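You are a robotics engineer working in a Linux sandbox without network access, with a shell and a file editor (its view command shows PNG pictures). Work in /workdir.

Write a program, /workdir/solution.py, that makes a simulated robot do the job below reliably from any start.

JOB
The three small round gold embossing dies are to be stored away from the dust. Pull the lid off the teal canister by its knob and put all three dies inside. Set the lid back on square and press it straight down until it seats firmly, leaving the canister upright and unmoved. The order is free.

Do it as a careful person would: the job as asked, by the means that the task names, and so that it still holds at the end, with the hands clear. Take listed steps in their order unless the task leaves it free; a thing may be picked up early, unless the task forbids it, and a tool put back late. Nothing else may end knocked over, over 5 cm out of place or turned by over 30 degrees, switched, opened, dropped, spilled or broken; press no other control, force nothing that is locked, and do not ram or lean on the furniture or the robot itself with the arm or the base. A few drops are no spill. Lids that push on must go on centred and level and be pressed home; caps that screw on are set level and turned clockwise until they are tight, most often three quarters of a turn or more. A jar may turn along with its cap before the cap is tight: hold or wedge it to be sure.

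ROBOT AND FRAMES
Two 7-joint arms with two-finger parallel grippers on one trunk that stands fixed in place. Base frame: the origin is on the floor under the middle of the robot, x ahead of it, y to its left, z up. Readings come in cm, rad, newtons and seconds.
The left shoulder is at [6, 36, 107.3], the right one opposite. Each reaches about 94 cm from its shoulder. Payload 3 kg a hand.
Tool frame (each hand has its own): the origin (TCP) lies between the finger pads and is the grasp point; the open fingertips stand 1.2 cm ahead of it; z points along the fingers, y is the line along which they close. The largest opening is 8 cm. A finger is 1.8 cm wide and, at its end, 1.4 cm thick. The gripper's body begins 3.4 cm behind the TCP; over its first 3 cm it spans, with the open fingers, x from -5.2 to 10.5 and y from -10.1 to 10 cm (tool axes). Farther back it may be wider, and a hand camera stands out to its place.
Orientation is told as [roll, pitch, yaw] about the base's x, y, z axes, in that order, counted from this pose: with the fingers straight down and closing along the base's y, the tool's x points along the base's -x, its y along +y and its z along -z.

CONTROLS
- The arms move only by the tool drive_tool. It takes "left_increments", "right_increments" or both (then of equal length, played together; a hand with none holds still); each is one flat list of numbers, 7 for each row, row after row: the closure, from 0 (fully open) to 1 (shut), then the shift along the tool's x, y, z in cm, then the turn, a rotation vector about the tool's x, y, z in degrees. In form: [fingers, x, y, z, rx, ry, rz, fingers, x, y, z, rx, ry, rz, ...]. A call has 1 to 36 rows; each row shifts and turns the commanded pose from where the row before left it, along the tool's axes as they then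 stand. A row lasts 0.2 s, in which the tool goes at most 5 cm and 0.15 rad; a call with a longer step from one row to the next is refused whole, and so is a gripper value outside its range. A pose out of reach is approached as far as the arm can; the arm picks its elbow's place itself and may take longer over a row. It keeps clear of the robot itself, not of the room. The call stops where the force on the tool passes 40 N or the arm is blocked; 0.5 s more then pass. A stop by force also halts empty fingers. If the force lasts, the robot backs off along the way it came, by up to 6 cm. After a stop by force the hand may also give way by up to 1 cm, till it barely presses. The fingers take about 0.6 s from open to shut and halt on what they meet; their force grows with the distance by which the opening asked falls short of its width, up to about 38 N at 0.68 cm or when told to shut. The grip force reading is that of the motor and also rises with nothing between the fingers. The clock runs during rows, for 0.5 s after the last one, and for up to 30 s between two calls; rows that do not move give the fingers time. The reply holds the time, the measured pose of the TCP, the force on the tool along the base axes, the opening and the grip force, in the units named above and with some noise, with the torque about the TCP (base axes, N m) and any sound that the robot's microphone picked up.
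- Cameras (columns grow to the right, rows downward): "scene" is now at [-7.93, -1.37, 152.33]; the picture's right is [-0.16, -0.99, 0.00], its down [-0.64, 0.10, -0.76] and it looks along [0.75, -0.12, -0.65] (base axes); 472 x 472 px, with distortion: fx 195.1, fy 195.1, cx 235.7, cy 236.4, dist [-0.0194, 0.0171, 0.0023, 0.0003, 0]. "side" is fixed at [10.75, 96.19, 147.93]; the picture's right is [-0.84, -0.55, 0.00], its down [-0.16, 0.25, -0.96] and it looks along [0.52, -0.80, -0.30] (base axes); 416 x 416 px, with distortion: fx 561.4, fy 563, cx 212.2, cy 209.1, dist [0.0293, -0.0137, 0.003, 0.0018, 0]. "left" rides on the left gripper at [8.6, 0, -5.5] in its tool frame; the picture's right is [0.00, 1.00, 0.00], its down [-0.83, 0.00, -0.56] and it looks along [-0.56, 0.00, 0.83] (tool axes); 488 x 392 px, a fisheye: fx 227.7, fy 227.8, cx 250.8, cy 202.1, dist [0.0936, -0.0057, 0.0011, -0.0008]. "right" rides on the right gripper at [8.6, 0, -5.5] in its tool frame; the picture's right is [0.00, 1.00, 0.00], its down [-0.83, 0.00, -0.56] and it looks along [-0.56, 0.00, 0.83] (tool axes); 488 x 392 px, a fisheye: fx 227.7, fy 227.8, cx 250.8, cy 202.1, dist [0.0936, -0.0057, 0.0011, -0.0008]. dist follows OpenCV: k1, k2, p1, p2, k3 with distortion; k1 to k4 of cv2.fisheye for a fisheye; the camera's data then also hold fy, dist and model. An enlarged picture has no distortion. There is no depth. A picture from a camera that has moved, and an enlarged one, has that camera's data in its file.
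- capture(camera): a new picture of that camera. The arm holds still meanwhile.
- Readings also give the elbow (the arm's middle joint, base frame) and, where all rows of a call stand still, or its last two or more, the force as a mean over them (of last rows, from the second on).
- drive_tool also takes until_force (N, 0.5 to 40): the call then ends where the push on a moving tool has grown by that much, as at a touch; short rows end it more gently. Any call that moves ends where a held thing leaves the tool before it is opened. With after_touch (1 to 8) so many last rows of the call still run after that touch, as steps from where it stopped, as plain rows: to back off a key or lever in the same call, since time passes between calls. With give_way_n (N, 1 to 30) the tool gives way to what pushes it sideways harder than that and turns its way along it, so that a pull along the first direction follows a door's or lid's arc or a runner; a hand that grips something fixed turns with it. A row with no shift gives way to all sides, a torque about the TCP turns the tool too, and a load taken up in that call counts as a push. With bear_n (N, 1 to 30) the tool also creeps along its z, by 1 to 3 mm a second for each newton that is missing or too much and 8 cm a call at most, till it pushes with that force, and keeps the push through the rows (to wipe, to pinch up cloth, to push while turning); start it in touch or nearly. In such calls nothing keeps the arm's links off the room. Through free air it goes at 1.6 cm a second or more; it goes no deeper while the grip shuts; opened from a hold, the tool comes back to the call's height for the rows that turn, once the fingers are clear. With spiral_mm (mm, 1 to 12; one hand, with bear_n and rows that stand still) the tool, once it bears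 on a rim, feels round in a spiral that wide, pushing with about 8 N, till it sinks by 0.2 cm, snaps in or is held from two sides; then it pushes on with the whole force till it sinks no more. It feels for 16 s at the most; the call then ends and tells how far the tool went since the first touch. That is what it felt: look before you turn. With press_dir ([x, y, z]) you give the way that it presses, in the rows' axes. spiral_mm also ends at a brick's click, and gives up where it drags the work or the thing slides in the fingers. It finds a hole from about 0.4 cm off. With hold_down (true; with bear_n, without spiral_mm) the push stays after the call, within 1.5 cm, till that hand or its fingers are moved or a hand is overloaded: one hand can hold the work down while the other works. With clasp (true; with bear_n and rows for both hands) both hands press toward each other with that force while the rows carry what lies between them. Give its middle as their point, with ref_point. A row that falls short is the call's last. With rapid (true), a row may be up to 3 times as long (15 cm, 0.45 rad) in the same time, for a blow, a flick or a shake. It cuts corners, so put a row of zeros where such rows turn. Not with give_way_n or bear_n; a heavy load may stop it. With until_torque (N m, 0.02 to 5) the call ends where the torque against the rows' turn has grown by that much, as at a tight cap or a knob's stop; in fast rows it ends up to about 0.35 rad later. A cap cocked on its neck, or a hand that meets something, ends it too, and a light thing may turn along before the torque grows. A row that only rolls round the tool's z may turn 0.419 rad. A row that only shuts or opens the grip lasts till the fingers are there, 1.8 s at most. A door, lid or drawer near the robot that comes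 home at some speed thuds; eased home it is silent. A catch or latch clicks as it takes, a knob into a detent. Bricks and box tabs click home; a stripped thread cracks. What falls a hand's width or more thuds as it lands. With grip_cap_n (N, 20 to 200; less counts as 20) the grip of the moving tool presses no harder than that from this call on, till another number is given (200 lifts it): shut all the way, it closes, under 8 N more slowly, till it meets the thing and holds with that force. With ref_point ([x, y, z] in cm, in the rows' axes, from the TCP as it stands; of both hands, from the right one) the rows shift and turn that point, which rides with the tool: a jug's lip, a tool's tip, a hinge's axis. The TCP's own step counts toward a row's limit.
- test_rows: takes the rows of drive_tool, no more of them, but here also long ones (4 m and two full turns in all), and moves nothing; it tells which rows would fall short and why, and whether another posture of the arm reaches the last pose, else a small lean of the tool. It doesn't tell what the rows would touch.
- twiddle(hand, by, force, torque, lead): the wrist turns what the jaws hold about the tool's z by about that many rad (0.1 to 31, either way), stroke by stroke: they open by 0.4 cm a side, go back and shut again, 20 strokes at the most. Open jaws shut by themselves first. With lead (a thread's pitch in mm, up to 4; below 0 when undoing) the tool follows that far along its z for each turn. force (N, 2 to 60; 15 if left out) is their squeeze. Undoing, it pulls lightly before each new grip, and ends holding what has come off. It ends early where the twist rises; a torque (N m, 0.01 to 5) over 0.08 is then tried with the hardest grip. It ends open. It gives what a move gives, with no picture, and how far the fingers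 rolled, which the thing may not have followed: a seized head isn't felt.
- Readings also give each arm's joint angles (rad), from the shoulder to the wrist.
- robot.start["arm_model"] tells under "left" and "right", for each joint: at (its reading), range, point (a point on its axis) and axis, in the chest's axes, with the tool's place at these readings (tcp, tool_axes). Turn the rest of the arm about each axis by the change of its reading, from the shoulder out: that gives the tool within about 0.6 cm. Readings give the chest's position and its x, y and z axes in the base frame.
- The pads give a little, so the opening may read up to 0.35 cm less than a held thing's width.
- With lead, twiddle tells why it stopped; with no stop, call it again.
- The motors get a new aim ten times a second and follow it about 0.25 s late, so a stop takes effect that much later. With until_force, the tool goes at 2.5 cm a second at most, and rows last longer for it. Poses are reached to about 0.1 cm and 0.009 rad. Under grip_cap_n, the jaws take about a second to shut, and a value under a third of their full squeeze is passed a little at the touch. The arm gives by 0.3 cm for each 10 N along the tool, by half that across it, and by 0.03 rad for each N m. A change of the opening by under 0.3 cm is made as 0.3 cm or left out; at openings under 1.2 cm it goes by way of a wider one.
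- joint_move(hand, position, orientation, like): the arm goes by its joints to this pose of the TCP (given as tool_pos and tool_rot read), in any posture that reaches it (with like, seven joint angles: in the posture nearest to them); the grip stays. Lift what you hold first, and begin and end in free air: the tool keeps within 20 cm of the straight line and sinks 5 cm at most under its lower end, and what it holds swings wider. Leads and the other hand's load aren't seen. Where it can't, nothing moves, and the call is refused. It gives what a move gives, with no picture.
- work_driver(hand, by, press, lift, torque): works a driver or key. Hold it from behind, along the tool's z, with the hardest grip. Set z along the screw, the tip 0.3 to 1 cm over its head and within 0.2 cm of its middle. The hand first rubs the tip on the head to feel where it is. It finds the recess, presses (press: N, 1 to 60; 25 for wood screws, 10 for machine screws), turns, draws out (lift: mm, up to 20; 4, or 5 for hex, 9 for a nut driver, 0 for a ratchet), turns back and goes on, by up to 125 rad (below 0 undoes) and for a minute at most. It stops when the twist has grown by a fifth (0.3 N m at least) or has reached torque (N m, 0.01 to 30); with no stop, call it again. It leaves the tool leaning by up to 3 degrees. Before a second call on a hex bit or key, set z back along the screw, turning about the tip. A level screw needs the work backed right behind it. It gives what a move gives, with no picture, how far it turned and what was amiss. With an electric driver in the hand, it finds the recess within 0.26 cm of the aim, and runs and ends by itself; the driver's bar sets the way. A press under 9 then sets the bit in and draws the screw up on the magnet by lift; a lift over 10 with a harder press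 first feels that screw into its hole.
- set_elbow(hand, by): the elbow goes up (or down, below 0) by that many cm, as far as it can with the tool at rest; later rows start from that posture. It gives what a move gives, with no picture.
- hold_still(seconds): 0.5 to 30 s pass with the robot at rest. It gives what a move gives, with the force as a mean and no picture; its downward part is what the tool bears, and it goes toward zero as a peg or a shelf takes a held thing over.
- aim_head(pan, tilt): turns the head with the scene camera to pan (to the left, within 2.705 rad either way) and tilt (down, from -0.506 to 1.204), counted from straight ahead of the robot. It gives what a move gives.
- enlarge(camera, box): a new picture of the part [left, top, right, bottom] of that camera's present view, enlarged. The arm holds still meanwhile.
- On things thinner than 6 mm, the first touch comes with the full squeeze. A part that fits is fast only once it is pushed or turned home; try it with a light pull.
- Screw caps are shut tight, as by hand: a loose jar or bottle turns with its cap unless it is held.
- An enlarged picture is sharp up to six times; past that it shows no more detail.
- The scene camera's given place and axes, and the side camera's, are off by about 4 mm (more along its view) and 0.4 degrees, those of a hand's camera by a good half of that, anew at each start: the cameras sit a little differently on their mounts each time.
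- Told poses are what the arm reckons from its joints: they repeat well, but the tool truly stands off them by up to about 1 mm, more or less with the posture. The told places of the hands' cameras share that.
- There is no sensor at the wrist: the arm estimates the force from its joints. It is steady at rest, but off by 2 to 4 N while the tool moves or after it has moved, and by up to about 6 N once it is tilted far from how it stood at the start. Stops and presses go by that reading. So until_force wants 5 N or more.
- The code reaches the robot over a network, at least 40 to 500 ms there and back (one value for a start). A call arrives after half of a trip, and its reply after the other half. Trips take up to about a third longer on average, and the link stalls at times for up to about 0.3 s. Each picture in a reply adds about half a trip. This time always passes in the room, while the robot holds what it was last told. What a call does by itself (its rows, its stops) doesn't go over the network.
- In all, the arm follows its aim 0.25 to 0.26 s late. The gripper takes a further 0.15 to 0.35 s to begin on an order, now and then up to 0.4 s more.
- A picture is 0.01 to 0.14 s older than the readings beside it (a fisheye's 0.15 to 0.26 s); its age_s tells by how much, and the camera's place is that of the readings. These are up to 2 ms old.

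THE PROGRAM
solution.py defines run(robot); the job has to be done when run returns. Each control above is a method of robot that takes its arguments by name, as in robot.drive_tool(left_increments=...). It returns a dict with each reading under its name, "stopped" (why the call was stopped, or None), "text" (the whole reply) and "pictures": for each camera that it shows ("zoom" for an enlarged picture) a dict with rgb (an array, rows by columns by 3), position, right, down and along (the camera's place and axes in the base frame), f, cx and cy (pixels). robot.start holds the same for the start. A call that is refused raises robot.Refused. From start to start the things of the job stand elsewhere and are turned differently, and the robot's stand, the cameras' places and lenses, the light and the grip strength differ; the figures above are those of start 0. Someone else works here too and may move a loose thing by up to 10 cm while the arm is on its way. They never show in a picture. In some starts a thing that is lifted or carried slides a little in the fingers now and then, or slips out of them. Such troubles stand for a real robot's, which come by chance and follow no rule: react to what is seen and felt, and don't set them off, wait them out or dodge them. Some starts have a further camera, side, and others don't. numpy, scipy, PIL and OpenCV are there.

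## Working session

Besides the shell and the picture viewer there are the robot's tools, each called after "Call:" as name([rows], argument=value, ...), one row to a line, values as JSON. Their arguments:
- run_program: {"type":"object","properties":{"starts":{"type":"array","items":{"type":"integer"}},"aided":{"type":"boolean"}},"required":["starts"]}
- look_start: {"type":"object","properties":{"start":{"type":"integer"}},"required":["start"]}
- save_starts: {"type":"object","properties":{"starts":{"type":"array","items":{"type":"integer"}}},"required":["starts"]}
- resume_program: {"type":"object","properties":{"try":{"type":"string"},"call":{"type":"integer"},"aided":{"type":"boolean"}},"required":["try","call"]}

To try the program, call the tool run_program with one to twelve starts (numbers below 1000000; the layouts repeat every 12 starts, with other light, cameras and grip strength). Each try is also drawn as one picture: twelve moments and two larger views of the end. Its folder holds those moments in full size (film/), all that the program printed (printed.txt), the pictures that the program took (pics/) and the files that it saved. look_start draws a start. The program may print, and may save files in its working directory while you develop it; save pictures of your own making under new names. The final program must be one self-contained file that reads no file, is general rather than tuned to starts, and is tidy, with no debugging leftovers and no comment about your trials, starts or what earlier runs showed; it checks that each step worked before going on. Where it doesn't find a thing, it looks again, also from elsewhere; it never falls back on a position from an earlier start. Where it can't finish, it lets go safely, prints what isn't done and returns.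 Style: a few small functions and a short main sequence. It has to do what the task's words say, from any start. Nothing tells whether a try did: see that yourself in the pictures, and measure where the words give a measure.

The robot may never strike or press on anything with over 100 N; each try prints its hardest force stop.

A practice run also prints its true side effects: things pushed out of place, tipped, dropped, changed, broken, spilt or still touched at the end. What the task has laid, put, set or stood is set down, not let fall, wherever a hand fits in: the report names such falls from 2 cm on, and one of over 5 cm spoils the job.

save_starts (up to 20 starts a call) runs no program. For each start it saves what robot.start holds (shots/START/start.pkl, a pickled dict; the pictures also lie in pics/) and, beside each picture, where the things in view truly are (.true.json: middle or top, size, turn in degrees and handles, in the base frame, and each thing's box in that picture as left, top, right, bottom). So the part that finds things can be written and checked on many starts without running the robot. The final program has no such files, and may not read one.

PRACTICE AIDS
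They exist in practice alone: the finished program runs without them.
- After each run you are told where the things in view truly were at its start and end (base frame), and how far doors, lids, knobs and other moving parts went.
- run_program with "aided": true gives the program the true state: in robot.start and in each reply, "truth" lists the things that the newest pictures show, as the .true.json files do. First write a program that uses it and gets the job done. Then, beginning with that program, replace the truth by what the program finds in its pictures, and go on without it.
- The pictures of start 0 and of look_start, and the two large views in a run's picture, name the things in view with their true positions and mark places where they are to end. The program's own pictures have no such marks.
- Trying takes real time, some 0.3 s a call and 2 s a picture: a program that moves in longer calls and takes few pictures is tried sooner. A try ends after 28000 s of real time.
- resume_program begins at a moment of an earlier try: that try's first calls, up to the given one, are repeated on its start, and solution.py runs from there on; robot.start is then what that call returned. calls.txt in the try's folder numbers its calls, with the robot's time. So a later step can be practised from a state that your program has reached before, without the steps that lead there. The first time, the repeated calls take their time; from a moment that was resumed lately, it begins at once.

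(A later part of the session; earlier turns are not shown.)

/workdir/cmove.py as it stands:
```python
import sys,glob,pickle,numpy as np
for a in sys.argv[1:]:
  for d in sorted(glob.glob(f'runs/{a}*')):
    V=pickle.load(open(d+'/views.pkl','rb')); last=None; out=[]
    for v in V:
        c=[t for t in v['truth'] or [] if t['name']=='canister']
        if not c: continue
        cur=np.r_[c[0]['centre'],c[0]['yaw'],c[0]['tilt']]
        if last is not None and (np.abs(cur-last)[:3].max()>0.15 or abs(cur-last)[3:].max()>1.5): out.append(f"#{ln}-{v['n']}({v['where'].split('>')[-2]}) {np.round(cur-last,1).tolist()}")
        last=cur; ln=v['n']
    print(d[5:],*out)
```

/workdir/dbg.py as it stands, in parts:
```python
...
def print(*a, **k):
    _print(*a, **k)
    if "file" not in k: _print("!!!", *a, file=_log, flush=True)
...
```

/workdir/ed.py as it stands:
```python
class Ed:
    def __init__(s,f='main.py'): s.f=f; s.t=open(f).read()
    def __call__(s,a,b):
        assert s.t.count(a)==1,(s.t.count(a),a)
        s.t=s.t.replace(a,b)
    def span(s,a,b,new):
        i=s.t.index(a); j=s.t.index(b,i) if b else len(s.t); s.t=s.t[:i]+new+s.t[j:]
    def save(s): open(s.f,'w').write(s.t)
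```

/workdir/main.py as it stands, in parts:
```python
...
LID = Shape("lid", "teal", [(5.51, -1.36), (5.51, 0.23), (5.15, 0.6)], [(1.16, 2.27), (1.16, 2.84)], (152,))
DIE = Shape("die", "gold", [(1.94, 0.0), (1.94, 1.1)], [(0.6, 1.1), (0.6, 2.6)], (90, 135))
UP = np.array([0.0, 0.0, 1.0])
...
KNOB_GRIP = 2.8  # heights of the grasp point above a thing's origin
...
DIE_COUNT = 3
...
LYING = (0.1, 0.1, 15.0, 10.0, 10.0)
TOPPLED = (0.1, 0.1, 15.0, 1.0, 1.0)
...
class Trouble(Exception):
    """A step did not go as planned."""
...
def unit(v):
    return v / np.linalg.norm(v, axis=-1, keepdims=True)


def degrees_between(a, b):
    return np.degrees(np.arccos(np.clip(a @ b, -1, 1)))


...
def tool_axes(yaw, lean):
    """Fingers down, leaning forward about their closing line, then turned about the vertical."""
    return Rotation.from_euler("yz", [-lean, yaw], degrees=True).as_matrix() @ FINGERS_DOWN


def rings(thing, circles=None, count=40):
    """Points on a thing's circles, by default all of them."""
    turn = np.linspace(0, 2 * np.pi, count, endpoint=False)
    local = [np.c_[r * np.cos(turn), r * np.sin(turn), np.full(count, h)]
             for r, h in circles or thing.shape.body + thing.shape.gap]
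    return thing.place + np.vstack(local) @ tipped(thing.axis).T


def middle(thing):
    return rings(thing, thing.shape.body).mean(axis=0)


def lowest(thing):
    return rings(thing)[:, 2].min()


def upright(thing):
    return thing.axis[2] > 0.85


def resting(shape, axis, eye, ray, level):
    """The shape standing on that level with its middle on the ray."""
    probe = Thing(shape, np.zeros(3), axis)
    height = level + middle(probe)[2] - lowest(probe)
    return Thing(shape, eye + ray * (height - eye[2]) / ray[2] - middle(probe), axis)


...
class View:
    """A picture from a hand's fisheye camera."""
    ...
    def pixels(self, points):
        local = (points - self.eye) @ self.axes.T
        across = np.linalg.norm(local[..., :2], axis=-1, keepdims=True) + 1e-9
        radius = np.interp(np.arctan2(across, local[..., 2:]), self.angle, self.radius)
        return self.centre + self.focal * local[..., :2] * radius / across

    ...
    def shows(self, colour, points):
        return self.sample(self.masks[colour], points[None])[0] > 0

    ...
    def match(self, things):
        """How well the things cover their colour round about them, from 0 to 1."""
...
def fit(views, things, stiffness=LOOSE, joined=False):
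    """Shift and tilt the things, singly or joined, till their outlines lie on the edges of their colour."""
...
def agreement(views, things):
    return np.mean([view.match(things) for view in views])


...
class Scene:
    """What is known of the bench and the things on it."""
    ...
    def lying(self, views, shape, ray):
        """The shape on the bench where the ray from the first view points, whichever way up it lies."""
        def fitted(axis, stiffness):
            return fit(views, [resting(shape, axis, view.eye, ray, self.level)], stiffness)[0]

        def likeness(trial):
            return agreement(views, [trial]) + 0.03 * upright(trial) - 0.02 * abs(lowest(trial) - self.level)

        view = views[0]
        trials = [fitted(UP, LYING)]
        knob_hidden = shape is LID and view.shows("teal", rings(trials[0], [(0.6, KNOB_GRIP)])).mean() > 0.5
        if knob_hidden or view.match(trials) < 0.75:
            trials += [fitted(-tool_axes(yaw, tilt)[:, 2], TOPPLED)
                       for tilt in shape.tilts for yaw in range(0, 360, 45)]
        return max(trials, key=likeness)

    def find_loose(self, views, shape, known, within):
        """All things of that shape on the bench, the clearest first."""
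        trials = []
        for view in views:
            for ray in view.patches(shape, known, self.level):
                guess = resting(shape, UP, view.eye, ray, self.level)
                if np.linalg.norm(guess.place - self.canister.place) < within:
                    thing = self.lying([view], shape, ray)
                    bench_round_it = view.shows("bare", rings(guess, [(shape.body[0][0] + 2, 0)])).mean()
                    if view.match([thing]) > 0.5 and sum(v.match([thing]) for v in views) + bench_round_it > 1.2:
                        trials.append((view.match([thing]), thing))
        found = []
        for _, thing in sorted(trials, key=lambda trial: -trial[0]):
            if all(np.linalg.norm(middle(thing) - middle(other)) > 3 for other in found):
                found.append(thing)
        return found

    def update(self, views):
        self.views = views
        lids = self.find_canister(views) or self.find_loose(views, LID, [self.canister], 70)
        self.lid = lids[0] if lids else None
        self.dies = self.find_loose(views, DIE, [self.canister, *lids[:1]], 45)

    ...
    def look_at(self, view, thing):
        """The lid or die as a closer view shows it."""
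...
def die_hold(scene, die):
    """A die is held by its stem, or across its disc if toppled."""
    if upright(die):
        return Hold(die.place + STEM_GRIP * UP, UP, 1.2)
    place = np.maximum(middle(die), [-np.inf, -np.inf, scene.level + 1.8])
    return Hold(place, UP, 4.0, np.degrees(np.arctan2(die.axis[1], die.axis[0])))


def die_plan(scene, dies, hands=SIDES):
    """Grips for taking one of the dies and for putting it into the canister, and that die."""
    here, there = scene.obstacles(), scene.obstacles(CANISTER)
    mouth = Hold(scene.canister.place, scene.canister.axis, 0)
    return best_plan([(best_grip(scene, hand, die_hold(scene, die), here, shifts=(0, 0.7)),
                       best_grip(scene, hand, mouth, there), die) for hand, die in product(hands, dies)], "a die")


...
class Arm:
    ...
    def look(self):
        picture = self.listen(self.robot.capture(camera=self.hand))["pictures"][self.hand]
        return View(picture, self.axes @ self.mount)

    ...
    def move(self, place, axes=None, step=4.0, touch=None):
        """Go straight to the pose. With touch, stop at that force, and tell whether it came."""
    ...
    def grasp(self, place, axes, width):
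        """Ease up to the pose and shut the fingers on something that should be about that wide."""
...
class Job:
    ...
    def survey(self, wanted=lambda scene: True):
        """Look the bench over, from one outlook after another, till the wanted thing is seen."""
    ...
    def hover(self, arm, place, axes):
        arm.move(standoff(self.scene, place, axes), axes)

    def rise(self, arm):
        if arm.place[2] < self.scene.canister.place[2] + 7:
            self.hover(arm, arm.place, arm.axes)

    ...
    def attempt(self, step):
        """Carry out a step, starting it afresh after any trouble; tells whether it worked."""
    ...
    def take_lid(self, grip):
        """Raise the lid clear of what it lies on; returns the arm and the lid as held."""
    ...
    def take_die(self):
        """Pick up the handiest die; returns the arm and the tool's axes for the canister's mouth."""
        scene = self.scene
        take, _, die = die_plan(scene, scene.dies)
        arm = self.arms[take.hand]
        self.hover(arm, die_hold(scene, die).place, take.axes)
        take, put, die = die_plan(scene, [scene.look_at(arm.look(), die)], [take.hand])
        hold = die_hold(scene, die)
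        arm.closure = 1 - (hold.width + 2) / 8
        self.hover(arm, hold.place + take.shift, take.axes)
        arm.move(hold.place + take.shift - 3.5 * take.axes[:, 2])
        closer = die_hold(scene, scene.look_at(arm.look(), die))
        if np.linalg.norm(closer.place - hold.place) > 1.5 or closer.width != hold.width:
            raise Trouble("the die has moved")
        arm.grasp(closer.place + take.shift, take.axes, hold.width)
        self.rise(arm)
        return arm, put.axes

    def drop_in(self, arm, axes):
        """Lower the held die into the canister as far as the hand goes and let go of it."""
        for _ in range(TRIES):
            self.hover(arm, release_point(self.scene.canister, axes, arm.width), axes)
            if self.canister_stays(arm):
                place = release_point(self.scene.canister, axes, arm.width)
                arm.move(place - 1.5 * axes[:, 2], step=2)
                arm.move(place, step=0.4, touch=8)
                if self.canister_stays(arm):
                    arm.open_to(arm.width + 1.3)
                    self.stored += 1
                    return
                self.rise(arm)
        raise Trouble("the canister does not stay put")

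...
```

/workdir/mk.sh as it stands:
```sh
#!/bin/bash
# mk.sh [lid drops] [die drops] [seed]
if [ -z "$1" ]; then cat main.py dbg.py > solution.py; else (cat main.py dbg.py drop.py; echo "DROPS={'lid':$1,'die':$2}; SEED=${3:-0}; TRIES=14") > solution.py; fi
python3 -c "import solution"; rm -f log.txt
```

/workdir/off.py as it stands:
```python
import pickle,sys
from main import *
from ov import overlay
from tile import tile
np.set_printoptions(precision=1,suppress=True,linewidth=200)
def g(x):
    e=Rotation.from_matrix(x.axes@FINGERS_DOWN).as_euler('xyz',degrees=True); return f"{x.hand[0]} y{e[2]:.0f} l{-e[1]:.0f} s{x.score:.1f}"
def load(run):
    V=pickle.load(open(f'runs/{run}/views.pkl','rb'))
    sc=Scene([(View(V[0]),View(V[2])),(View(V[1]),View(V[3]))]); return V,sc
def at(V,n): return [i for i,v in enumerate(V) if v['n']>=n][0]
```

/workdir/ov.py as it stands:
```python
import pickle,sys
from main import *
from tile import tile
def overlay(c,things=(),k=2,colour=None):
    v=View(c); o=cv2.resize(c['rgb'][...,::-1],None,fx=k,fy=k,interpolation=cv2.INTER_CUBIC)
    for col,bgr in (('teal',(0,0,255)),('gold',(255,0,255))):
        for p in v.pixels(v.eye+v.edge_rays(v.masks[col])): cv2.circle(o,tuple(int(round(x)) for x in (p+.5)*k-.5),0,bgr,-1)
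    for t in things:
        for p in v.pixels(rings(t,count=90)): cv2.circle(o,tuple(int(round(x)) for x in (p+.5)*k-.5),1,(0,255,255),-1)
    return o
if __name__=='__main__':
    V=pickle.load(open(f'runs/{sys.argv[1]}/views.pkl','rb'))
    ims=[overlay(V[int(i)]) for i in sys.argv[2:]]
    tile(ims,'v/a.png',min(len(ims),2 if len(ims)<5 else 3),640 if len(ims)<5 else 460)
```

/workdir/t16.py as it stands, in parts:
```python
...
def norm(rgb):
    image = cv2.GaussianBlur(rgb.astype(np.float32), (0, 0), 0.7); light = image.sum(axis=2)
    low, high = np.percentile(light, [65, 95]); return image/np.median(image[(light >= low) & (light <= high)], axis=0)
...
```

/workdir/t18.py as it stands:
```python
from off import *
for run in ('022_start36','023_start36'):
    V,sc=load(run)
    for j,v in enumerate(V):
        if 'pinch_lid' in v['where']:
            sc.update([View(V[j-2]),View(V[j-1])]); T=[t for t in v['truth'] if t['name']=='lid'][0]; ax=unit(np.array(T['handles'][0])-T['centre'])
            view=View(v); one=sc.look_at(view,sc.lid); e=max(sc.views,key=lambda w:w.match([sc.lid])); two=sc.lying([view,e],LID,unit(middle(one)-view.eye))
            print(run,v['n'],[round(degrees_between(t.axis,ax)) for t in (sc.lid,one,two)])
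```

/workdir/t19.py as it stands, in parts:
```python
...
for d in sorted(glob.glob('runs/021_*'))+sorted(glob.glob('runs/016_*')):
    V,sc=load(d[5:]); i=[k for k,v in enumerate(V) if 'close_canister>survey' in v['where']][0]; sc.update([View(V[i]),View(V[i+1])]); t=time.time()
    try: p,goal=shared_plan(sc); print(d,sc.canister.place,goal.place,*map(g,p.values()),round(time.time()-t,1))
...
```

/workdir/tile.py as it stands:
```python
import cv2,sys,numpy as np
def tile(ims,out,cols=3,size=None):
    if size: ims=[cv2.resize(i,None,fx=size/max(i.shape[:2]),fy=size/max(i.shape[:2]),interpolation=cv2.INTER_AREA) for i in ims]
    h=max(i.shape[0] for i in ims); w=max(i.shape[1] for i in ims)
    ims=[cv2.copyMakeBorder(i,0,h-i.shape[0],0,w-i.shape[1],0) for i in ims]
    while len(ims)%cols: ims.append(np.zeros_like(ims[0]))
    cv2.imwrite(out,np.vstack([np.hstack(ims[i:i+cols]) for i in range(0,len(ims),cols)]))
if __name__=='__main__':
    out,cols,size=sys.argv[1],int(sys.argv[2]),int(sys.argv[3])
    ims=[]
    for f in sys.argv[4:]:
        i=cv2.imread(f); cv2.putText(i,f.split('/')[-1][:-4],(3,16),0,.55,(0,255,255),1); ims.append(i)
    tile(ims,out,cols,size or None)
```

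```bash
cd /workdir && python3 summ.py 024 | uniq | cut -c1-330; grep -B9 -m2 "the die has moved" runs/024_start54/log.txt | sed "s/('ter[^)]*), //" | cut -c1-220
```

```text
024_start54 202 calls 372.4s: rlid[-0.1,0.0,1.8]w1.95 #16:pop #22:row 15 touch F2 ldie[0.1,0.1,1.4]w1.12 #36:thud 
   store_dies: DROPPED die f=0.33 at [ 76.  11. 112.] :: {die[73,18,91]/135 die[65,-9,91]/0 die[73,13,91]/0} rdie[0.2,-0.1,1.4]w1.12 #48:thud 
   store_dies: DROPPED die f=0.14 at [ 70.  -7. 112.] :: {die[73,18,91]/135 die[67,-8,91]/0 die[73,13,91]/0} rdie[0.1,-0.0,1.4]w1.12 #60:thud 
   store_dies: DROPPED die f=0.77 at [ 78.  -3. 112.] :: {die[73,18,91]/135 die[80,-1,92]/6 die[73,13,91]/0} ldie[0.1,-0.0,1.3]w1.12 
   store_dies: the die has moved :: {die[72,19,91]/135 die[80,-1,92]/6 die[82,-4,93]/15} 
   store_dies: the die has moved :: {die[72,19,91]/135 die[80,-1,92]/6 die[82,-4,93]/15} #185:row 34 touch F0 rlid[0.0,-0.1,1.9]w1.95 #198:row 25 touch F1 #199:snap 
   Not done: only 1 of 3 dies are known to be in the canister. ::
024_start55 204 calls 461.2s: rlid[-0.2,0.0,1.7]w1.95 #17:pop #18:row 2 SLIP @[71.0, 3.0, 112.0] 
   open_canister: the load slipped out of the fingers :: {die[68,16,91]/0 die[62,-16,91]/0 die[58,6,91]/0} rlid[-0.4,-0.1,1.7]w1.95 #33:row 14 touch F3 rdie[-0.1,0.0,1.4]w1.12 #47:thud 
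   store_dies: DROPPED die f=0.68 at [ 70.   3. 112.] :: {die[68,16,91]/0 die[68,-2,91]/0 die[58,6,91]/0} ldie[0.0,-0.1,1.4]w1.1 #59:thud, thud 
   store_dies: DROPPED die f=0.65 at [ 70.   3. 112.] :: {die[68,16,91]/0 die[68,-2,91]/0 die[113,90,1]/0} ldie[0.1,-0.1,1.4]w1.1 #70:row 4 SLIP @[67.0, 18.0, 106.0] 
   store_dies: the load slipped out of the fingers :: {die[67,17,91]/0 die[68,-2,91]/0 die[113,90,1]/0} ldie[-0.0,-0.1,1.4]w1.14 #82:row 4 SLIP @[66.0, 18.0, 105.0] 
   store_dies: the load slipped out of the fingers :: {die[67,18,91]/0 die[68,-2,91]/0 die[113,90,1]/0} ldie[0.0,-0.1,1.3]w1.14 #95:thud 
   store_dies: DROPPED die f=0.45 at [ 69.   9. 112.] :: {die[67,14,91]/0 die[68,-2,91]/0 die[113,90,1]/0} ldie[0.0,-0.1,1.2]w1.14 #106:thud, row 5 SLIP @[66.0, 16.0, 111.0] 
   store_dies: the load slipped out of the fingers :: {die[66,16,91]/0 die[68,-2,91]/0 die[113,90,1]/0} ldie[0.0,-0.0,1.4]w1.12 #119:thud 
   store_dies: DROPPED die f=0.87 at [ 70.   3. 112.] :: {die[69,4,92]/6 die[68,-2,91]/0 die[113,90,1]/0} rdie[-0.2,-0.6,1.5]w1.1 #130:row 3 SLIP @[65.0, -7.0, 101.0] 
   store_dies: the load slipped out of the fingers :: {die[69,4,92]/6 die[67,-4,91]/0 die[113,90,1]/0} rdie[0.1,-0.1,1.5]w1.14 rlid[-0.0,-0.1,1.9]w1.95 #182:row 19 touch F2 
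   close_canister: the lid did not seat :: {die[69,4,92]/6 die[73,3,92]/132 die[113,90,1]/0} llid[-0.2,-0.1,1.7]w1.95 #200:row 26 touch F1 #201:snap 
   Not done: only 1 of 3 dies are known to be in the canister. ::
024_start56 132 calls 260.8s: rlid[-0.1,-0.0,1.9]w1.95 #17:pop #22:row 13 touch F1 rdie[0.0,-0.0,1.4]w1.15 #36:thud 
   store_dies: DROPPED die f=0.77 at [ 75. -17. 112.] :: {die[69,-4,91]/0 die[70,-19,91]/0 die[62,-11,91]/0 lid[78,-38,92]/0} rdie[0.1,-0.1,1.3]w1.15 rdie[0.1,-0.1,1.4]w1.15 rdie[-0.5,0.0,1.5]w1.15 #84:thud, thud 
   store_dies: DROPPED die f=0.60 at [ 75. -17. 112.] :: {die[75,-18,92]/128 die[4,-36,1]/0 die[77,-15,92]/7 lid[78,-38,92]/0} rlid[0.1,-0.1,1.9]w1.95 #110:row 4 SLIP @[78.0, -38.0, 96.0] 
   close_canister: the load slipped out of the fingers :: {die[75,-18,92]/128 die[4,-36,1]/0 die[77,-15,92]/7 lid[78,-39,92]/0} rlid[-0.0,-0.0,1.9]w1.98 #128:snap, row 22 touch F2 
   Not done: only 2 of 3 dies are known to be in the canister. ::
024_start57 191 calls 352.4s: rlid[-0.4,0.2,1.9]w1.95 #17:pop #22:row 13 touch F1 
   store_dies: the die is not where it was :: {die[77,22,91]/0 die[71,-9,91]/0 die[65,4,91]/0} ldie[0.1,-0.0,1.3]w1.13 #45:thud 
   store_dies: DROPPED die f=0.31 at [ 77.  11. 112.] :: {die[77,14,91]/0 die[71,-9,91]/0 die[65,4,91]/0} ldie[0.1,0.0,1.4]w1.13 #57:thud 
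   store_dies: DROPPED die f=0.85 at [ 77.   0. 112.] :: {die[77,14,91]/0 die[71,-9,91]/0 die[75,2,91]/0} ldie[0.2,-0.1,1.4]w1.13 #69:thud 
   store_dies: DROPPED die f=0.22 at [ 76.   7. 112.] :: {die[75,10,91]/0 die[71,-9,91]/0 die[75,2,91]/0} ldie[0.0,-0.2,1.3]w1.13 #86:thud rdie[0.0,0.2,1.4]w1.13 #98:row 3 SLIP @[70.0, -9.0, 102.0] 
   store_dies: the load slipped out of the fingers :: {die[82,-2,92]/7 die[71,-9,91]/0 die[75,2,91]/0} rdie[-0.0,0.2,1.4]w1.13 #111:thud 
   store_dies: DROPPED die f=0.78 at [ 77.  -3. 112.] :: {die[82,-2,92]/7 die[74,-5,91]/0 die[75,2,91]/0} ldie[-0.0,-0.1,1.4]w1.13 
   store_dies: the die has moved :: {die[81,-2,92]/6 die[74,-5,91]/0 die[80,1,92]/138} rdie[0.1,0.1,1.5]w1.13 #149:row 5 SLIP @[67.0, -8.0, 106.0] 
   store_dies: the load slipped out of the fingers :: {die[81,-2,92]/6 die[70,-7,91]/0 die[80,1,92]/138} rdie[0.1,0.2,1.4]w1.13 rlid[0.0,0.1,2.0]w1.99 #187:snap, row 24 touch F3
81  r store_dies>survey>look_from>_lk>look view28 [('die', [72.1, 18.6, 91.3], 135), ('die', [79.7, -1.0, 91.9], 6), ('die', [82.4, -4.2, 92.8], 15)] []
      scene 89.73 [ 80.82  -2.48 103.97] [-6.8  0.4] lid [ 84.2  -26.26  91.03] dies [72.17 19.41]
82 153.9 l store_dies>take_die>hover>_mv>move [72.16, 19.04, 111.88] [0.0, 0.0, -89.0] F [-2.0, -0.2, -0.1] w 8.01 q4 1.38 
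83  l store_dies>take_die>_lk>look view29 [('die', [72.1, 18.6, 91.3], 135), ('die', [79.7, -1.0, 91.9], 6), ('die', [82.4, -4.2, 92.8], 15)] []
      seen die [72.09 18.72 89.86] [-0. -0.  1.]
84 157.2 l store_dies>take_die>hover>_mv>move [72.03, 18.68, 112.0] [0.0, -0.0, -15.0] F [-1.3, -0.9, 0.6] w 3.17 q4 1.38 
85 158.8 l store_dies>take_die>_mv>move [72.07, 18.74, 96.1] [0.0, -0.0, -15.0] F [-0.2, -1.6, -0.7] w 3.17 q4 1.63 
86  l store_dies>take_die>_lk>look view30 [('die', [72.1, 18.6, 91.3], 135), ('die', [79.7, -1.0, 91.9], 6), ('die', [82.4, -4.2, 92.8], 15)] []
      seen die [72.09 19.49 92.18] [ 0.01 -0.71 -0.71]
!!! store_dies: the die has moved
--
90  r store_dies>survey>look_from>_lk>look view32 [('die', [72.1, 18.6, 91.3], 135), ('die', [79.7, -1.0, 91.9], 6), ('die', [82.4, -4.2, 92.8], 15)] []
      scene 89.73 [ 80.91  -2.44 103.9 ] [-6.8  0.5] lid [ 84.17 -26.29  91.03] dies [72.19 19.47]
91 170.7 l store_dies>take_die>hover>_mv>move [72.21, 19.02, 111.97] [0.0, -0.0, -89.0] F [-1.1, -0.6, 0.1] w 8.01 q4 1.38 
92  l store_dies>take_die>_lk>look view33 [('die', [72.1, 18.6, 91.3], 135), ('die', [79.7, -1.0, 91.9], 6), ('die', [82.4, -4.2, 92.8], 15)] []
      seen die [72.09 18.71 89.85] [-0. -0.  1.]
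93 174.0 l store_dies>take_die>hover>_mv>move [72.1, 18.67, 111.92] [-0.0, -0.0, -15.0] F [-0.1, -0.7, -1.1] w 3.17 q4 1.38 
94 175.6 l store_dies>take_die>_mv>move [72.09, 18.82, 96.07] [-0.0, -0.0, -15.0] F [-1.3, -0.4, -0.5] w 3.17 q4 1.63 
95  l store_dies>take_die>_lk>look view34 [('die', [72.1, 18.6, 91.3], 135), ('die', [79.7, -1.0, 91.9], 6), ('die', [82.4, -4.2, 92.8], 15)] []
      seen die [72.09 19.51 92.19] [-0.   -0.7  -0.71]
!!! store_dies: the die has moved
```

```bash
cd /workdir && awk '$1>=176 && $1<=186 || (p && /^ /){print; p=1; next} {p=0}' runs/024_start55/log.txt | sed "s/, ('die[^)]*)//g; s/close_canister>//" | cut -c1-200; grep "^185 " runs/024_start54/log.txt | cut -c1-200; cat > t20.py <<'E'
from off import *
V,sc=load('024_start54'); sc.update([View(V[27]),View(V[28])]); ims=[]
for i in (27,29,30):
    view=View(V[i]); ray=unit(middle(sc.dies[0])-view.eye)
    up=fit([view],[resting(DIE,UP,view.eye,ray,sc.level)],LYING)[0]; tp=max([fit([view],[resting(DIE,-tool_axes(y,135)[:,2],view.eye,ray,sc.level)],TOPPLED)[0] for y in range(0,360,45)],key=lambda t:view.match([t]))
    print(i,round(view.match([up]),2),round(view.match([tp]),2),view.shows('gold',rings(up,[(0.3,1.5)])).mean())
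    c=(view.pixels(middle(up))*6).astype(int)
    ims.append(overlay(V[i],[up],6)[c[1]-200:c[1]+200,c[0]-200:c[0]+200] if c[1]>200 else np.zeros((400,400,3),np.uint8))
tile(ims,'v/a.png',3,400)
E
python3 t20.py
```

```text
176 401.5 r take_lid>_mv>move [74.05, -21.98, 99.1] [0.0, 0.0, 12.0] F [-0.5, 0.0, -0.4] w 1.95 q4 1.53 
177 403.4 r rise>hover>_mv>move [74.1, -21.98, 112.21] [0.0, 0.0, 12.0] F [0.4, -0.9, 1.3] w 1.95 q4 1.28 
178 406.0 r hover>_mv>move [69.65, 3.77, 112.09] [-3.0, -6.0, 32.0] F [-1.1, 0.5, 0.6] w 1.94 q4 1.08 
179 407.3 r align_lid>_mv>move [70.26, 3.79, 111.85] [-3.0, -6.0, 32.0] F [0.0, 0.3, -1.9] w 1.94 q4 1.02 
180  r align_lid>_lk>look view63 [('ter', [71.6, 3.9, 97.2], 6), ('lid', [70.6, 3.7, 109.9], 8)] []
      fit canister [ 70.84   3.9  103.82] [-6.3  0.2] lid [ 70.66   3.67 109.05] [-7.9  2.4] m=0.89
181 409.9 r press_lid>_mv>move [70.25, 3.88, 108.95] [-1.0, -5.0, 32.0] F [1.3, 1.9, 1.4] w 1.94 q4 1.1 
182 414.6 r press_lid>_mv>move [70.55, 3.82, 107.38] [-0.0, -6.0, 32.0] F [0.0, 0.7, 1.9] w 1.94 q4 1.13 ["stopped in row 19 (right hand): the force on the tool changed by as much as was asked; the co
183 416.4 r press_lid>open_to [70.49, 3.89, 107.35] [-1.0, -5.0, 32.0] F [0.4, 0.8, 2.2] w 4.53 q4 1.13 
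184 417.9 r press_lid>back_off>_mv>move [69.81, 3.53, 115.43] [-1.0, -5.0, 32.0] F [0.3, 0.6, 2.4] w 4.53 q4 0.92 
185  r press_lid>_lk>look view64 [('ter', [71.6, 3.9, 97.2], 6), ('lid', [70.7, 4.0, 104.9], 6)] []
      fit canister [ 70.8    3.81 103.84] [-6.1 -0.1] lid [ 70.79   3.89 103.91] [-6.1  0.2] m=0.99
      seen lid [ 70.79   3.89 103.91] [-0.11  0.    0.99]
186 421.9 r withdraw>go_home>_mv>move [52.09, -34.02, 125.95] [0.0, -8.0, 0.0] F [1.7, 0.7, 2.2] w 8.0 q4 2.02 
185 346.4 r close_canister>take_lid>grasp_knob>grasp>_mv>move [84.1, -26.11, 94.06] [-0.0, -15.0, 7.0] F [-0.3, 0.2, -0.2] w 5.59 q4 1.36 ["stopped in row 34 (right hand): the force on the tool change
27 0.7 0.98 1.0
29 0.78 0.98 1.0
30 0.68 0.98 1.0
```

View /workdir/v/a.png

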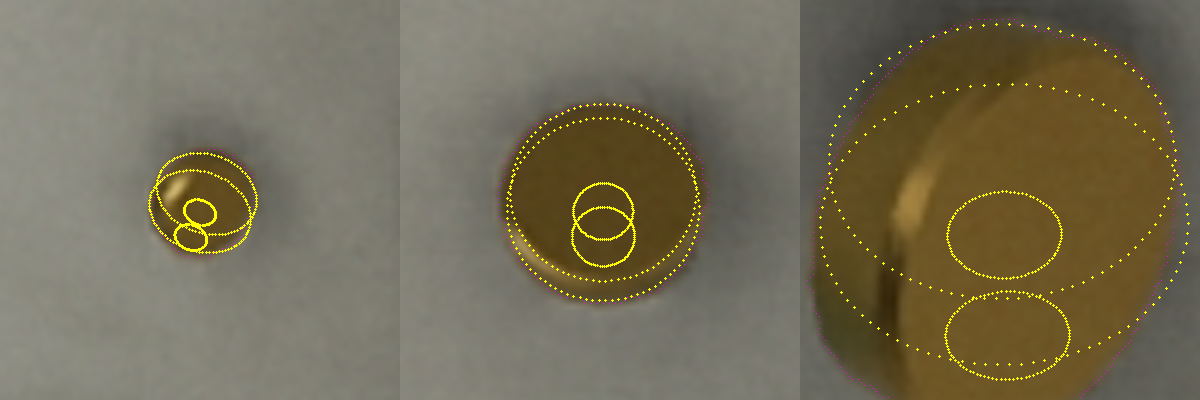

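```bash
cd /workdir && python3 - <<'E'
from ed import Ed
r=Ed()
r('''        knob_hidden = shape is LID and view.shows("teal", rings(trials[0], [(0.6, KNOB_GRIP)])).mean() > 0.5
        if knob_hidden or view.match(trials) < 0.75:''','''        handle = rings(trials[0], [np.mean(shape.gap, axis=0) * [0.5, 1]])
        if view.shows(shape.colour, handle).mean() > 0.6 or view.match(trials) < 0.75:''')
r.span('''        take, put, die = die_plan(scene, [scene.look_at(arm.look(), die)], [take.hand])''','''    def drop_in''','''        die = scene.look_at(arm.look(), die)
        for _ in range(2):
            take, put, _ = die_plan(scene, [die], [arm.hand])
            hold = die_hold(scene, die)
            arm.closure = 1 - (hold.width + 2) / 8
            self.hover(arm, hold.place + take.shift, take.axes)
            arm.move(hold.place + take.shift - 3.5 * take.axes[:, 2])
            before, die = die, scene.look_at(arm.look(), die)
            if np.linalg.norm(die.place - before.place) < 1.5 and degrees_between(die.axis, before.axis) < 20:
                arm.grasp(die_hold(scene, die).place + take.shift, take.axes, hold.width)
                self.rise(arm)
                return arm, put.axes
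            self.rise(arm)
        raise Trouble("the die does not stay put")

''')
r.save()
E
cat > t21.py <<'E'
from off import *
import glob,time
bad=0;n=0;T0=time.time()
for d in sorted(glob.glob('runs/02[14]_*')):
    V,sc=load(d[5:])
    for j,v in enumerate(V):
        if 'store_dies>survey' in v['where'] and 'survey' in V[j-1]['where'] and v['position'][1]<0:
            sc.update([View(V[j-1]),View(v)])
            T={tuple(t['centre']):t['tilt'] for w in V[j-1:j+1] for t in w['truth'] if t['name']=='embossing die' and t['centre'][2]>85 and np.linalg.norm(np.array(t['centre'])[:2]-sc.canister.place[:2])>5.3}
            ok=len(T)==len(sc.dies) and all(any(np.linalg.norm(np.array(c)-middle(x))<2 and upright(x)==(t<30) for x in sc.dies) for c,t in T.items())
            n+=1
            if not ok: print(d,v['n'],T,[(middle(x),x.axis) for x in sc.dies])
        if 'take_die' in v['where']:
            view=View(v); T=[t for t in v['truth'] if t['name']=='embossing die' and t['centre'][2]<91.5]
            if not T: continue
            t=max(T,key=lambda t:unit(np.array(t['centre'])-view.eye)@view.axes[2]); x=sc.lying([view],DIE,unit(np.array(t['centre'])-[0,0,.6]-view.eye)); n+=1
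            if upright(x)!=(t['tilt']<30): print(d,v['n'],'look',t['centre'],t['tilt'],x.axis)
print(n,time.time()-T0)
E
python3 t21.py
```

```text
runs/024_start54 51 {(73.3, 17.8, 91.3): 135, (66.9, -8.3, 91.3): 0, (73.1, 13.0, 91.3): 0} [(array([66. , -6.7, 91.8]), array([ 0.6, -0.7,  0.3])), (array([73.3, 12.8, 90.3]), array([ 0., -0.,  1.])), (array([73.8, 18. , 91.6]), array([-0.7, -0.3, -0.7]))]
runs/024_start55 64 look [67.8, -2.5, 91.3] 0 [-0.8  0.1 -0.6]
runs/024_start55 76 look [67.8, -2.5, 91.3] 0 [-0.7  0.1 -0.7]
runs/024_start55 100 look [67.8, -2.5, 91.3] 0 [-0.8  0.1 -0.6]
runs/024_start55 112 look [67.8, -2.5, 91.3] 0 [-0.7  0.1 -0.7]
runs/024_start55 124 look [113.2, 90.2, 1.3] 0 [1.  0.2 0.2]
runs/024_start55 136 look [113.2, 90.2, 1.3] 0 [1.  0.1 0.2]
runs/024_start56 27 {(69.4, -3.8, 91.3): 0, (57.6, -23.7, 91.3): 0, (61.9, -11.3, 91.3): 0} [(array([ 57.8, -23.7,  90.3]), array([-0., -0.,  1.])), (array([68.5, -2.5, 91.8]), array([ 0.6, -0.7,  0.3])), (array([ 62.1, -11.7,  90.3]), array([ 0., -0.,  1.]))]
runs/024_start56 39 {(69.4, -3.8, 91.3): 0, (69.8, -19.3, 91.3): 0, (61.9, -11.3, 91.3): 0} [(array([68.5, -2.4, 91.8]), array([ 0.6, -0.7,  0.3])), (array([ 68.7, -20.1,  91.5]), array([-0.4, -0.3, -0.9])), (array([ 62.1, -11.7,  90.3]), array([ 0., -0.,  1.]))]
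runs/024_start57 32 look [64.7, 3.7, 91.3] 0 [-0.5  0.1 -0.9]
runs/024_start57 60 {(76.8, 14.4, 91.3): 0, (70.9, -8.9, 91.3): 0, (74.8, 1.7, 91.3): 0} [(array([73.3,  3.4, 91.5]), array([-0.5,  0. , -0.9])), (array([71. , -8.6, 90.3]), array([0., 0., 1.])), (array([76.7, 14.7, 90.3]), array([ 0., -0.,  1.]))]
runs/024_start57 114 {(74.0, -5.4, 91.3): 0, (74.8, 1.7, 91.3): 0} [(array([73. ,  3.7, 91.9]), array([ 0.7, -0.6,  0.4])), (array([74.1, -5. , 90.3]), array([0., 0., 1.]))]
runs/024_start57 134 look [74.0, -5.4, 91.3] 0 [-0.3 -0.3 -0.9]
runs/024_start57 141 {(74.0, -5.4, 91.3): 0} [(array([72.5, -6.3, 91.9]), array([0.7, 0.6, 0.3]))]
204 230.99399733543396
```

```bash
cd /workdir && cat > t22.py <<'E'
from off import *
import glob,time
from multiprocessing import Pool
def one(d):
    R=[];V,sc=load(d[5:]); seen=set()
    for j,v in enumerate(V):
        if not('store_dies' in v['where']) or 'drop_in' in v['where']: continue
        view=View(v)
        for t in v['truth']:
            c=np.array(t['centre'])
            if t['name']!='embossing die' or not 85<c[2]<92.2 or np.linalg.norm(c[:2]-sc.canister.place[:2])<5.3: continue
            key=(tuple(c),*np.round(view.eye/3))
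            if key in seen: continue
            seen.add(key)
            ray=unit(c-[0,0,.6*(t['tilt']<30)]-view.eye)
            if ray@view.axes[2]<.6: continue
            up=fit([view],[resting(DIE,UP,view.eye,ray,sc.level)],LYING)[0]; h=view.shows('gold',rings(up,[(0.3,1.85)])).mean(); m=view.match([up])
            tp=max(view.match(fit([view],[resting(DIE,-tool_axes(y,k)[:,2],view.eye,ray,sc.level)],TOPPLED)) for y in range(0,360,45) for k in (90,135)) if h>.6 or m<.75 or t['tilt']>30 else 0
            R.append((d[5:],v['n'],t['tilt']>30,round(np.linalg.norm(c-view.eye)),round(h,2),round(m,2),round(tp,2)))
    return R
R=sum(Pool(4).map(one,sorted(glob.glob('runs/02[14]_*')+glob.glob('runs/019_*'))),[])
print('upright',sum(not r[2] for r in R),'tried toppled',sum(not r[2] and r[6]>0 for r in R))
for r in sorted([r for r in R if not r[2] and r[6]>.5],key=lambda r:r[5]-r[6])[:22]: print(*r)
print('toppled')
for r in sorted([r for r in R if r[2] and r[6]>.5],key=lambda r:r[6]-r[5])[:10]: print(*r)
E
nproc; python3 t22.py
```

```text
2
upright 464 tried toppled 36
024_start57 32 False 18 0.0 0.37 0.76
019_start46 27 False 47 0.0 0.38 0.58
024_start55 100 False 37 0.0 0.52 0.71
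024_start56 39 False 49 0.4 0.7 0.87
024_start55 88 False 39 0.0 0.61 0.76
024_start55 64 False 39 0.0 0.49 0.63
024_start55 76 False 41 0.0 0.51 0.63
024_start57 59 False 60 0.05 0.74 0.85
024_start57 101 False 64 0.28 0.73 0.8
024_start54 50 False 63 0.62 0.84 0.9
024_start57 134 False 30 0.0 0.75 0.8
024_start56 44 False 21 0.0 0.53 0.56
021_start49 50 False 23 0.0 0.62 0.61
021_start51 30 False 20 0.0 0.63 0.62
024_start57 137 False 14 0.0 0.68 0.67
024_start56 62 False 25 0.0 0.63 0.61
024_start57 77 False 19 0.0 0.71 0.66
019_start46 87 False 13 0.0 0.66 0.61
019_start47 96 False 19 0.0 0.69 0.62
019_start46 87 False 23 0.0 0.6 0.52
024_start55 139 False 13 0.0 0.74 0.66
024_start57 146 False 13 0.0 0.73 0.65
toppled
024_start54 83 True 28 1.0 0.78 0.98
024_start54 80 True 51 1.0 0.7 0.98
024_start54 86 True 14 1.0 0.68 0.98
019_start44 46 True 46 1.0 0.57 0.91
024_start54 65 True 27 1.0 0.63 0.98
024_start54 56 True 34 1.0 0.33 0.75
019_start44 81 True 12 1.0 0.44 0.87
019_start44 48 True 33 1.0 0.48 0.92
024_start54 44 True 35 1.0 0.3 0.75
024_start54 39 True 71 1.0 0.14 0.6
```

```bash
cd /workdir && python3 - <<'E'
from ed import Ed
r=Ed()
r.span("        def likeness(trial):","    def find_loose",'''        def likeness(trial):
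            favour = 0.03 if handle_hidden else 0.2
            return agreement(views, [trial]) + favour * upright(trial) - 0.02 * abs(lowest(trial) - self.level)

        view = views[0]
        trials = [fitted(UP, LYING)]
        handle_hidden = view.shows(shape.colour, rings(trials[0], [np.mean(shape.gap, axis=0) * [0.5, 1]])).mean() > 0.7
        if handle_hidden or view.match(trials) < 0.75:
            trials += [fitted(-tool_axes(yaw, tilt)[:, 2], TOPPLED)
                       for tilt in shape.tilts for yaw in range(0, 360, 45)]
        return max(trials, key=likeness)

''')
r.save()
E
python3 t18.py; grep -n "^7[5-9] \|^80 " runs/024_start54/calls.txt | cut -c1-100;  grep  "^7[5-9] \|^80 " runs/024_start54/log.txt | cut -c1-100; cat > e4.py <<'E'

def _run(robot):
    job = Job(robot)
    job.attempt(job.study_bench)
    job.stored = 2
    globals()["TRIES"] = 4
    print(job.attempt(job.store_dies))
    job.attempt(job.withdraw)
E
cat main.py dbg.py e4.py > solution.py
```

```text
022_start36 12 [8, 7, 3]
022_start36 33 [5, 33, 6]
022_start36 48 [6, 3, 3]
023_start36 85 [4, 40, 4]
023_start36 105 [9, 4, 10]
75:75 141.0 s drive_tool
76:76 141.1 s capture
77:77 142.8 s drive_tool
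78:78 144.2 s drive_tool
79:79 147.6 s drive_tool
80:80 147.7 s capture
75 141.0 l store_dies>drop_in>_mv>move [80.86, -2.08, 103.29] [3.0, -28.0, -29.0] F [-0.7, -1.1, -0.
76  l store_dies>drop_in>canister_stays>_lk>look view26 [('ter', [81.7, -2.1, 97.3], 6), ('die', [72
77 142.8 l store_dies>drop_in>open_to [80.85, -2.07, 103.29] [3.0, -28.0, -29.0] F [-0.5, 0.0, 1.2] 
78 144.2 l store_dies>withdraw>rise>hover>_mv>move [76.44, -0.4, 111.94] [3.0, -28.0, -29.0] F [0.1,
79 147.6 l store_dies>withdraw>go_home>_mv>move [52.04, 33.97, 126.1] [0.0, -8.0, 0.0] F [0.3, -1.9,
80  l store_dies>survey>look_from>_lk>look view27 [('ter', [81.7, -2.3, 97.3], 6), ('die', [72.1, 18
```

Call:
resume_program(try="024_start54", call=79, aided=true)

```text
start 54: the program ran to its end; ended at 191 s after 28 calls; force stops 0; side effects: none; picture: runs/025_start54/film.png
truly, at the start (base frame, cm): canister middle [82.2, -1.8, 97.3], turned -90.0 degrees; embossing die middle [75.2, 22.5, 91.3], turned -170.0 degrees; embossing die middle [64.9, -8.9, 91.3], turned -135.0 degrees; embossing die middle [73.2, 13.2, 91.3], turned -1.0 degrees; gift card board middle [76.0, 33.0, 91.0], turned -95.0 degrees; gift card board middle [76.0, 33.0, 90.7], turned -90.0 degrees; gift card board middle [76.0, 32.7, 90.4], turned -87.0 degrees; gift card board middle [76.0, 32.8, 90.1], turned -86.0 degrees
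truly, at the end (base frame, cm): canister middle [81.7, -2.3, 97.3], turned -87.0 degrees; embossing die middle [83.5, 0.1, 92.4], turned -108.0 degrees; embossing die middle [79.7, -1.0, 91.9], turned -138.0 degrees; embossing die middle [81.8, -4.7, 92.2], turned 14.0 degrees; blank tag middle [68.0, -33.8, 90.4], turned -91.0 degrees; blank tag middle [68.0, -33.8, 90.1], turned -92.0 degrees; blank tag middle [68.0, -40.6, 90.4], turned -89.0 degrees; blank tag middle [68.0, -27.0, 90.4], turned -92.0 degrees; blank tag middle [68.0, -40.6, 90.1], turned -93.0 degrees; blank tag middle [68.0, -27.0, 90.1], turned -87.0 degrees; blank tag middle [68.0, -47.4, 90.4], turned -91.0 degrees; blank tag middle [68.0, -47.4, 90.1], turned -87.0 degrees; gift card board middle [76.0, 33.0, 91.0], turned -95.0 degrees; gift card board middle [76.0, 33.0, 90.7], turned -90.0 degrees; gift card board middle [76.0, 32.7, 90.4], turned -87.0 degrees; gift card board middle [76.0, 32.8, 90.1], turned -86.0 degrees
truly, parts that move: hot embosser lever turns from 0 (shut) to 90 (open) degrees: -0 at the start, -0 to -0 on the way, -0 at the end; hot embosser ram slides from -2 (shut) to 41 (open) mm: -0 at the start, -0 to -0 on the way, -0 at the end; hot embosser switch turns from 0 (shut) to 48 (open) degrees: -0 at the start, -0 to -0 on the way, -0 at the end; top grey drawer cabinet drawer slides from 0 (shut) to 315 (open) mm: 0 at the start, 0 to 0 on the way, 0 at the end; tag punch ram slides from -2 (shut) to 23 (open) mm: -0 at the start, -0 to -0 on the way, -0 at the end; tag punch lever turns from 0 (shut) to 70 (open) degrees: -0 at the start, -0 to -0 on the way, -0 at the end; top blue drawer cabinet drawer slides from 0 (shut) to 315 (open) mm: 0 at the start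, 0 to 0 on the way, 0 at the end; second blue drawer cabinet drawer slides from 0 (shut) to 315 (open) mm: 0 at the start, 0 to 0 on the way, 0 at the end
True
```

```bash
cd /workdir && grep -h "heard: pop" runs/01[569]_*/log.txt runs/02[14]_*/log.txt | sed 's/.*open_canister>//; s/\] \[.*F/] F/' | awk '{print $1,$4}' | sort | uniq -c | sort -k3 | tr '\n' ';'; echo; python3 cmove.py 015 016 019 024 | grep -o "^[0-9]*_start[0-9]*\| #1[0-9]-[0-9]*([^]]*\]" | tr '\n' ' '; python3 - <<'E'
from ed import Ed
r=Ed()
r("        self.troubles = (Trouble, robot.Refused)\n","        self.troubles = (Trouble, robot.Refused, ValueError)  # the last comes from a fit that breaks down\n")
r("        self.stored = 0\n        self.press = 12\n","        self.stored = 0\n        self.seated = False\n        self.press = 12\n")
r('''            arm, held = self.take_lid(take)
            canister, lid = fit(''','''            self.seated = False
            arm, held = self.take_lid(take)
            canister, lid = fit(''')
r('''            raise Trouble("the lid did not seat")
''','''            raise Trouble("the lid did not seat")
        self.seated = True
''')
r.span("\n\ndef run(robot):",None,'''
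    def inspect(self):
        """Look at the finished work from the hands' resting places."""
        self.seated &= bool(self.survey(Scene.lid_is_on))


def run(robot):
    job = Job(robot)
    for _ in range(ROUNDS):
        if job.attempt(job.study_bench) and job.attempt(job.open_canister):
            job.attempt(job.store_dies)
            job.attempt(job.close_canister)
        if job.scene and job.attempt(job.inspect) and job.seated and not job.scene.dies:
            break
    if job.stored < DIE_COUNT:
        print(f"Not done: only {job.stored} of {DIE_COUNT} dies are known to be in the canister.")
    if not job.seated:
        print("Not done: the lid is not pressed home.")
''')
r("TRIES = 12\n","TRIES = 12  # of each step\nROUNDS = 2  # of the whole job\n")
r.save()
E
awk 'length>120{print FILENAME": "FNR}' main.py; wc -l main.py
```

```text
      1 take_lid>grasp_knob>grasp 106.4];      1 take_lid>grasp_knob>grasp 106.56];      1 take_lid>take>grasp 106.57];      1 take_lid>take>grasp 106.58];      2 take_lid>grasp_knob>grasp 106.63];      1 take_lid>grasp_knob>grasp 106.64];      1 take_lid>grasp_knob>grasp 106.71];      2 take_lid>take>grasp 106.74];      1 take_lid>take>grasp 106.82];      1 take_lid>_mv>move 108.35];      1 take_lid>_mv>move 108.36];      1 take_lid>_mv>move 108.37];      1 take_lid>_mv>move 108.44];      1 take_lid>move 108.45];      1 take_lid>move 108.47];      1 take_lid>move 108.4];      2 take_lid>move 108.51];      1 take_lid>move 108.53];      2 take_lid>move 108.54];      1 take_lid>move 108.5];      1 take_lid>_mv>move 108.61];      1 take_lid>move 108.64];      1 100 close_canister>open_to;
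015_start24 015_start25 015_start27 015_start28 015_start29 015_start30 016_start31 016_start32 016_start33  #14-19(_lk) [0.2, -0.1, 0.0, 0.0, 0.0] 016_start34 016_start35 016_start38 019_start36 019_start44 019_start46 019_start47 024_start54 024_start55 024_start56 024_start57  #14-19(_lk) [-0.2, 0.3, 0.0, -1.0, 0.0] 866 main.py
```

```bash
cd /workdir && ./mk.sh && cp main.py main_v2.py && echo built
```

```text
built
```

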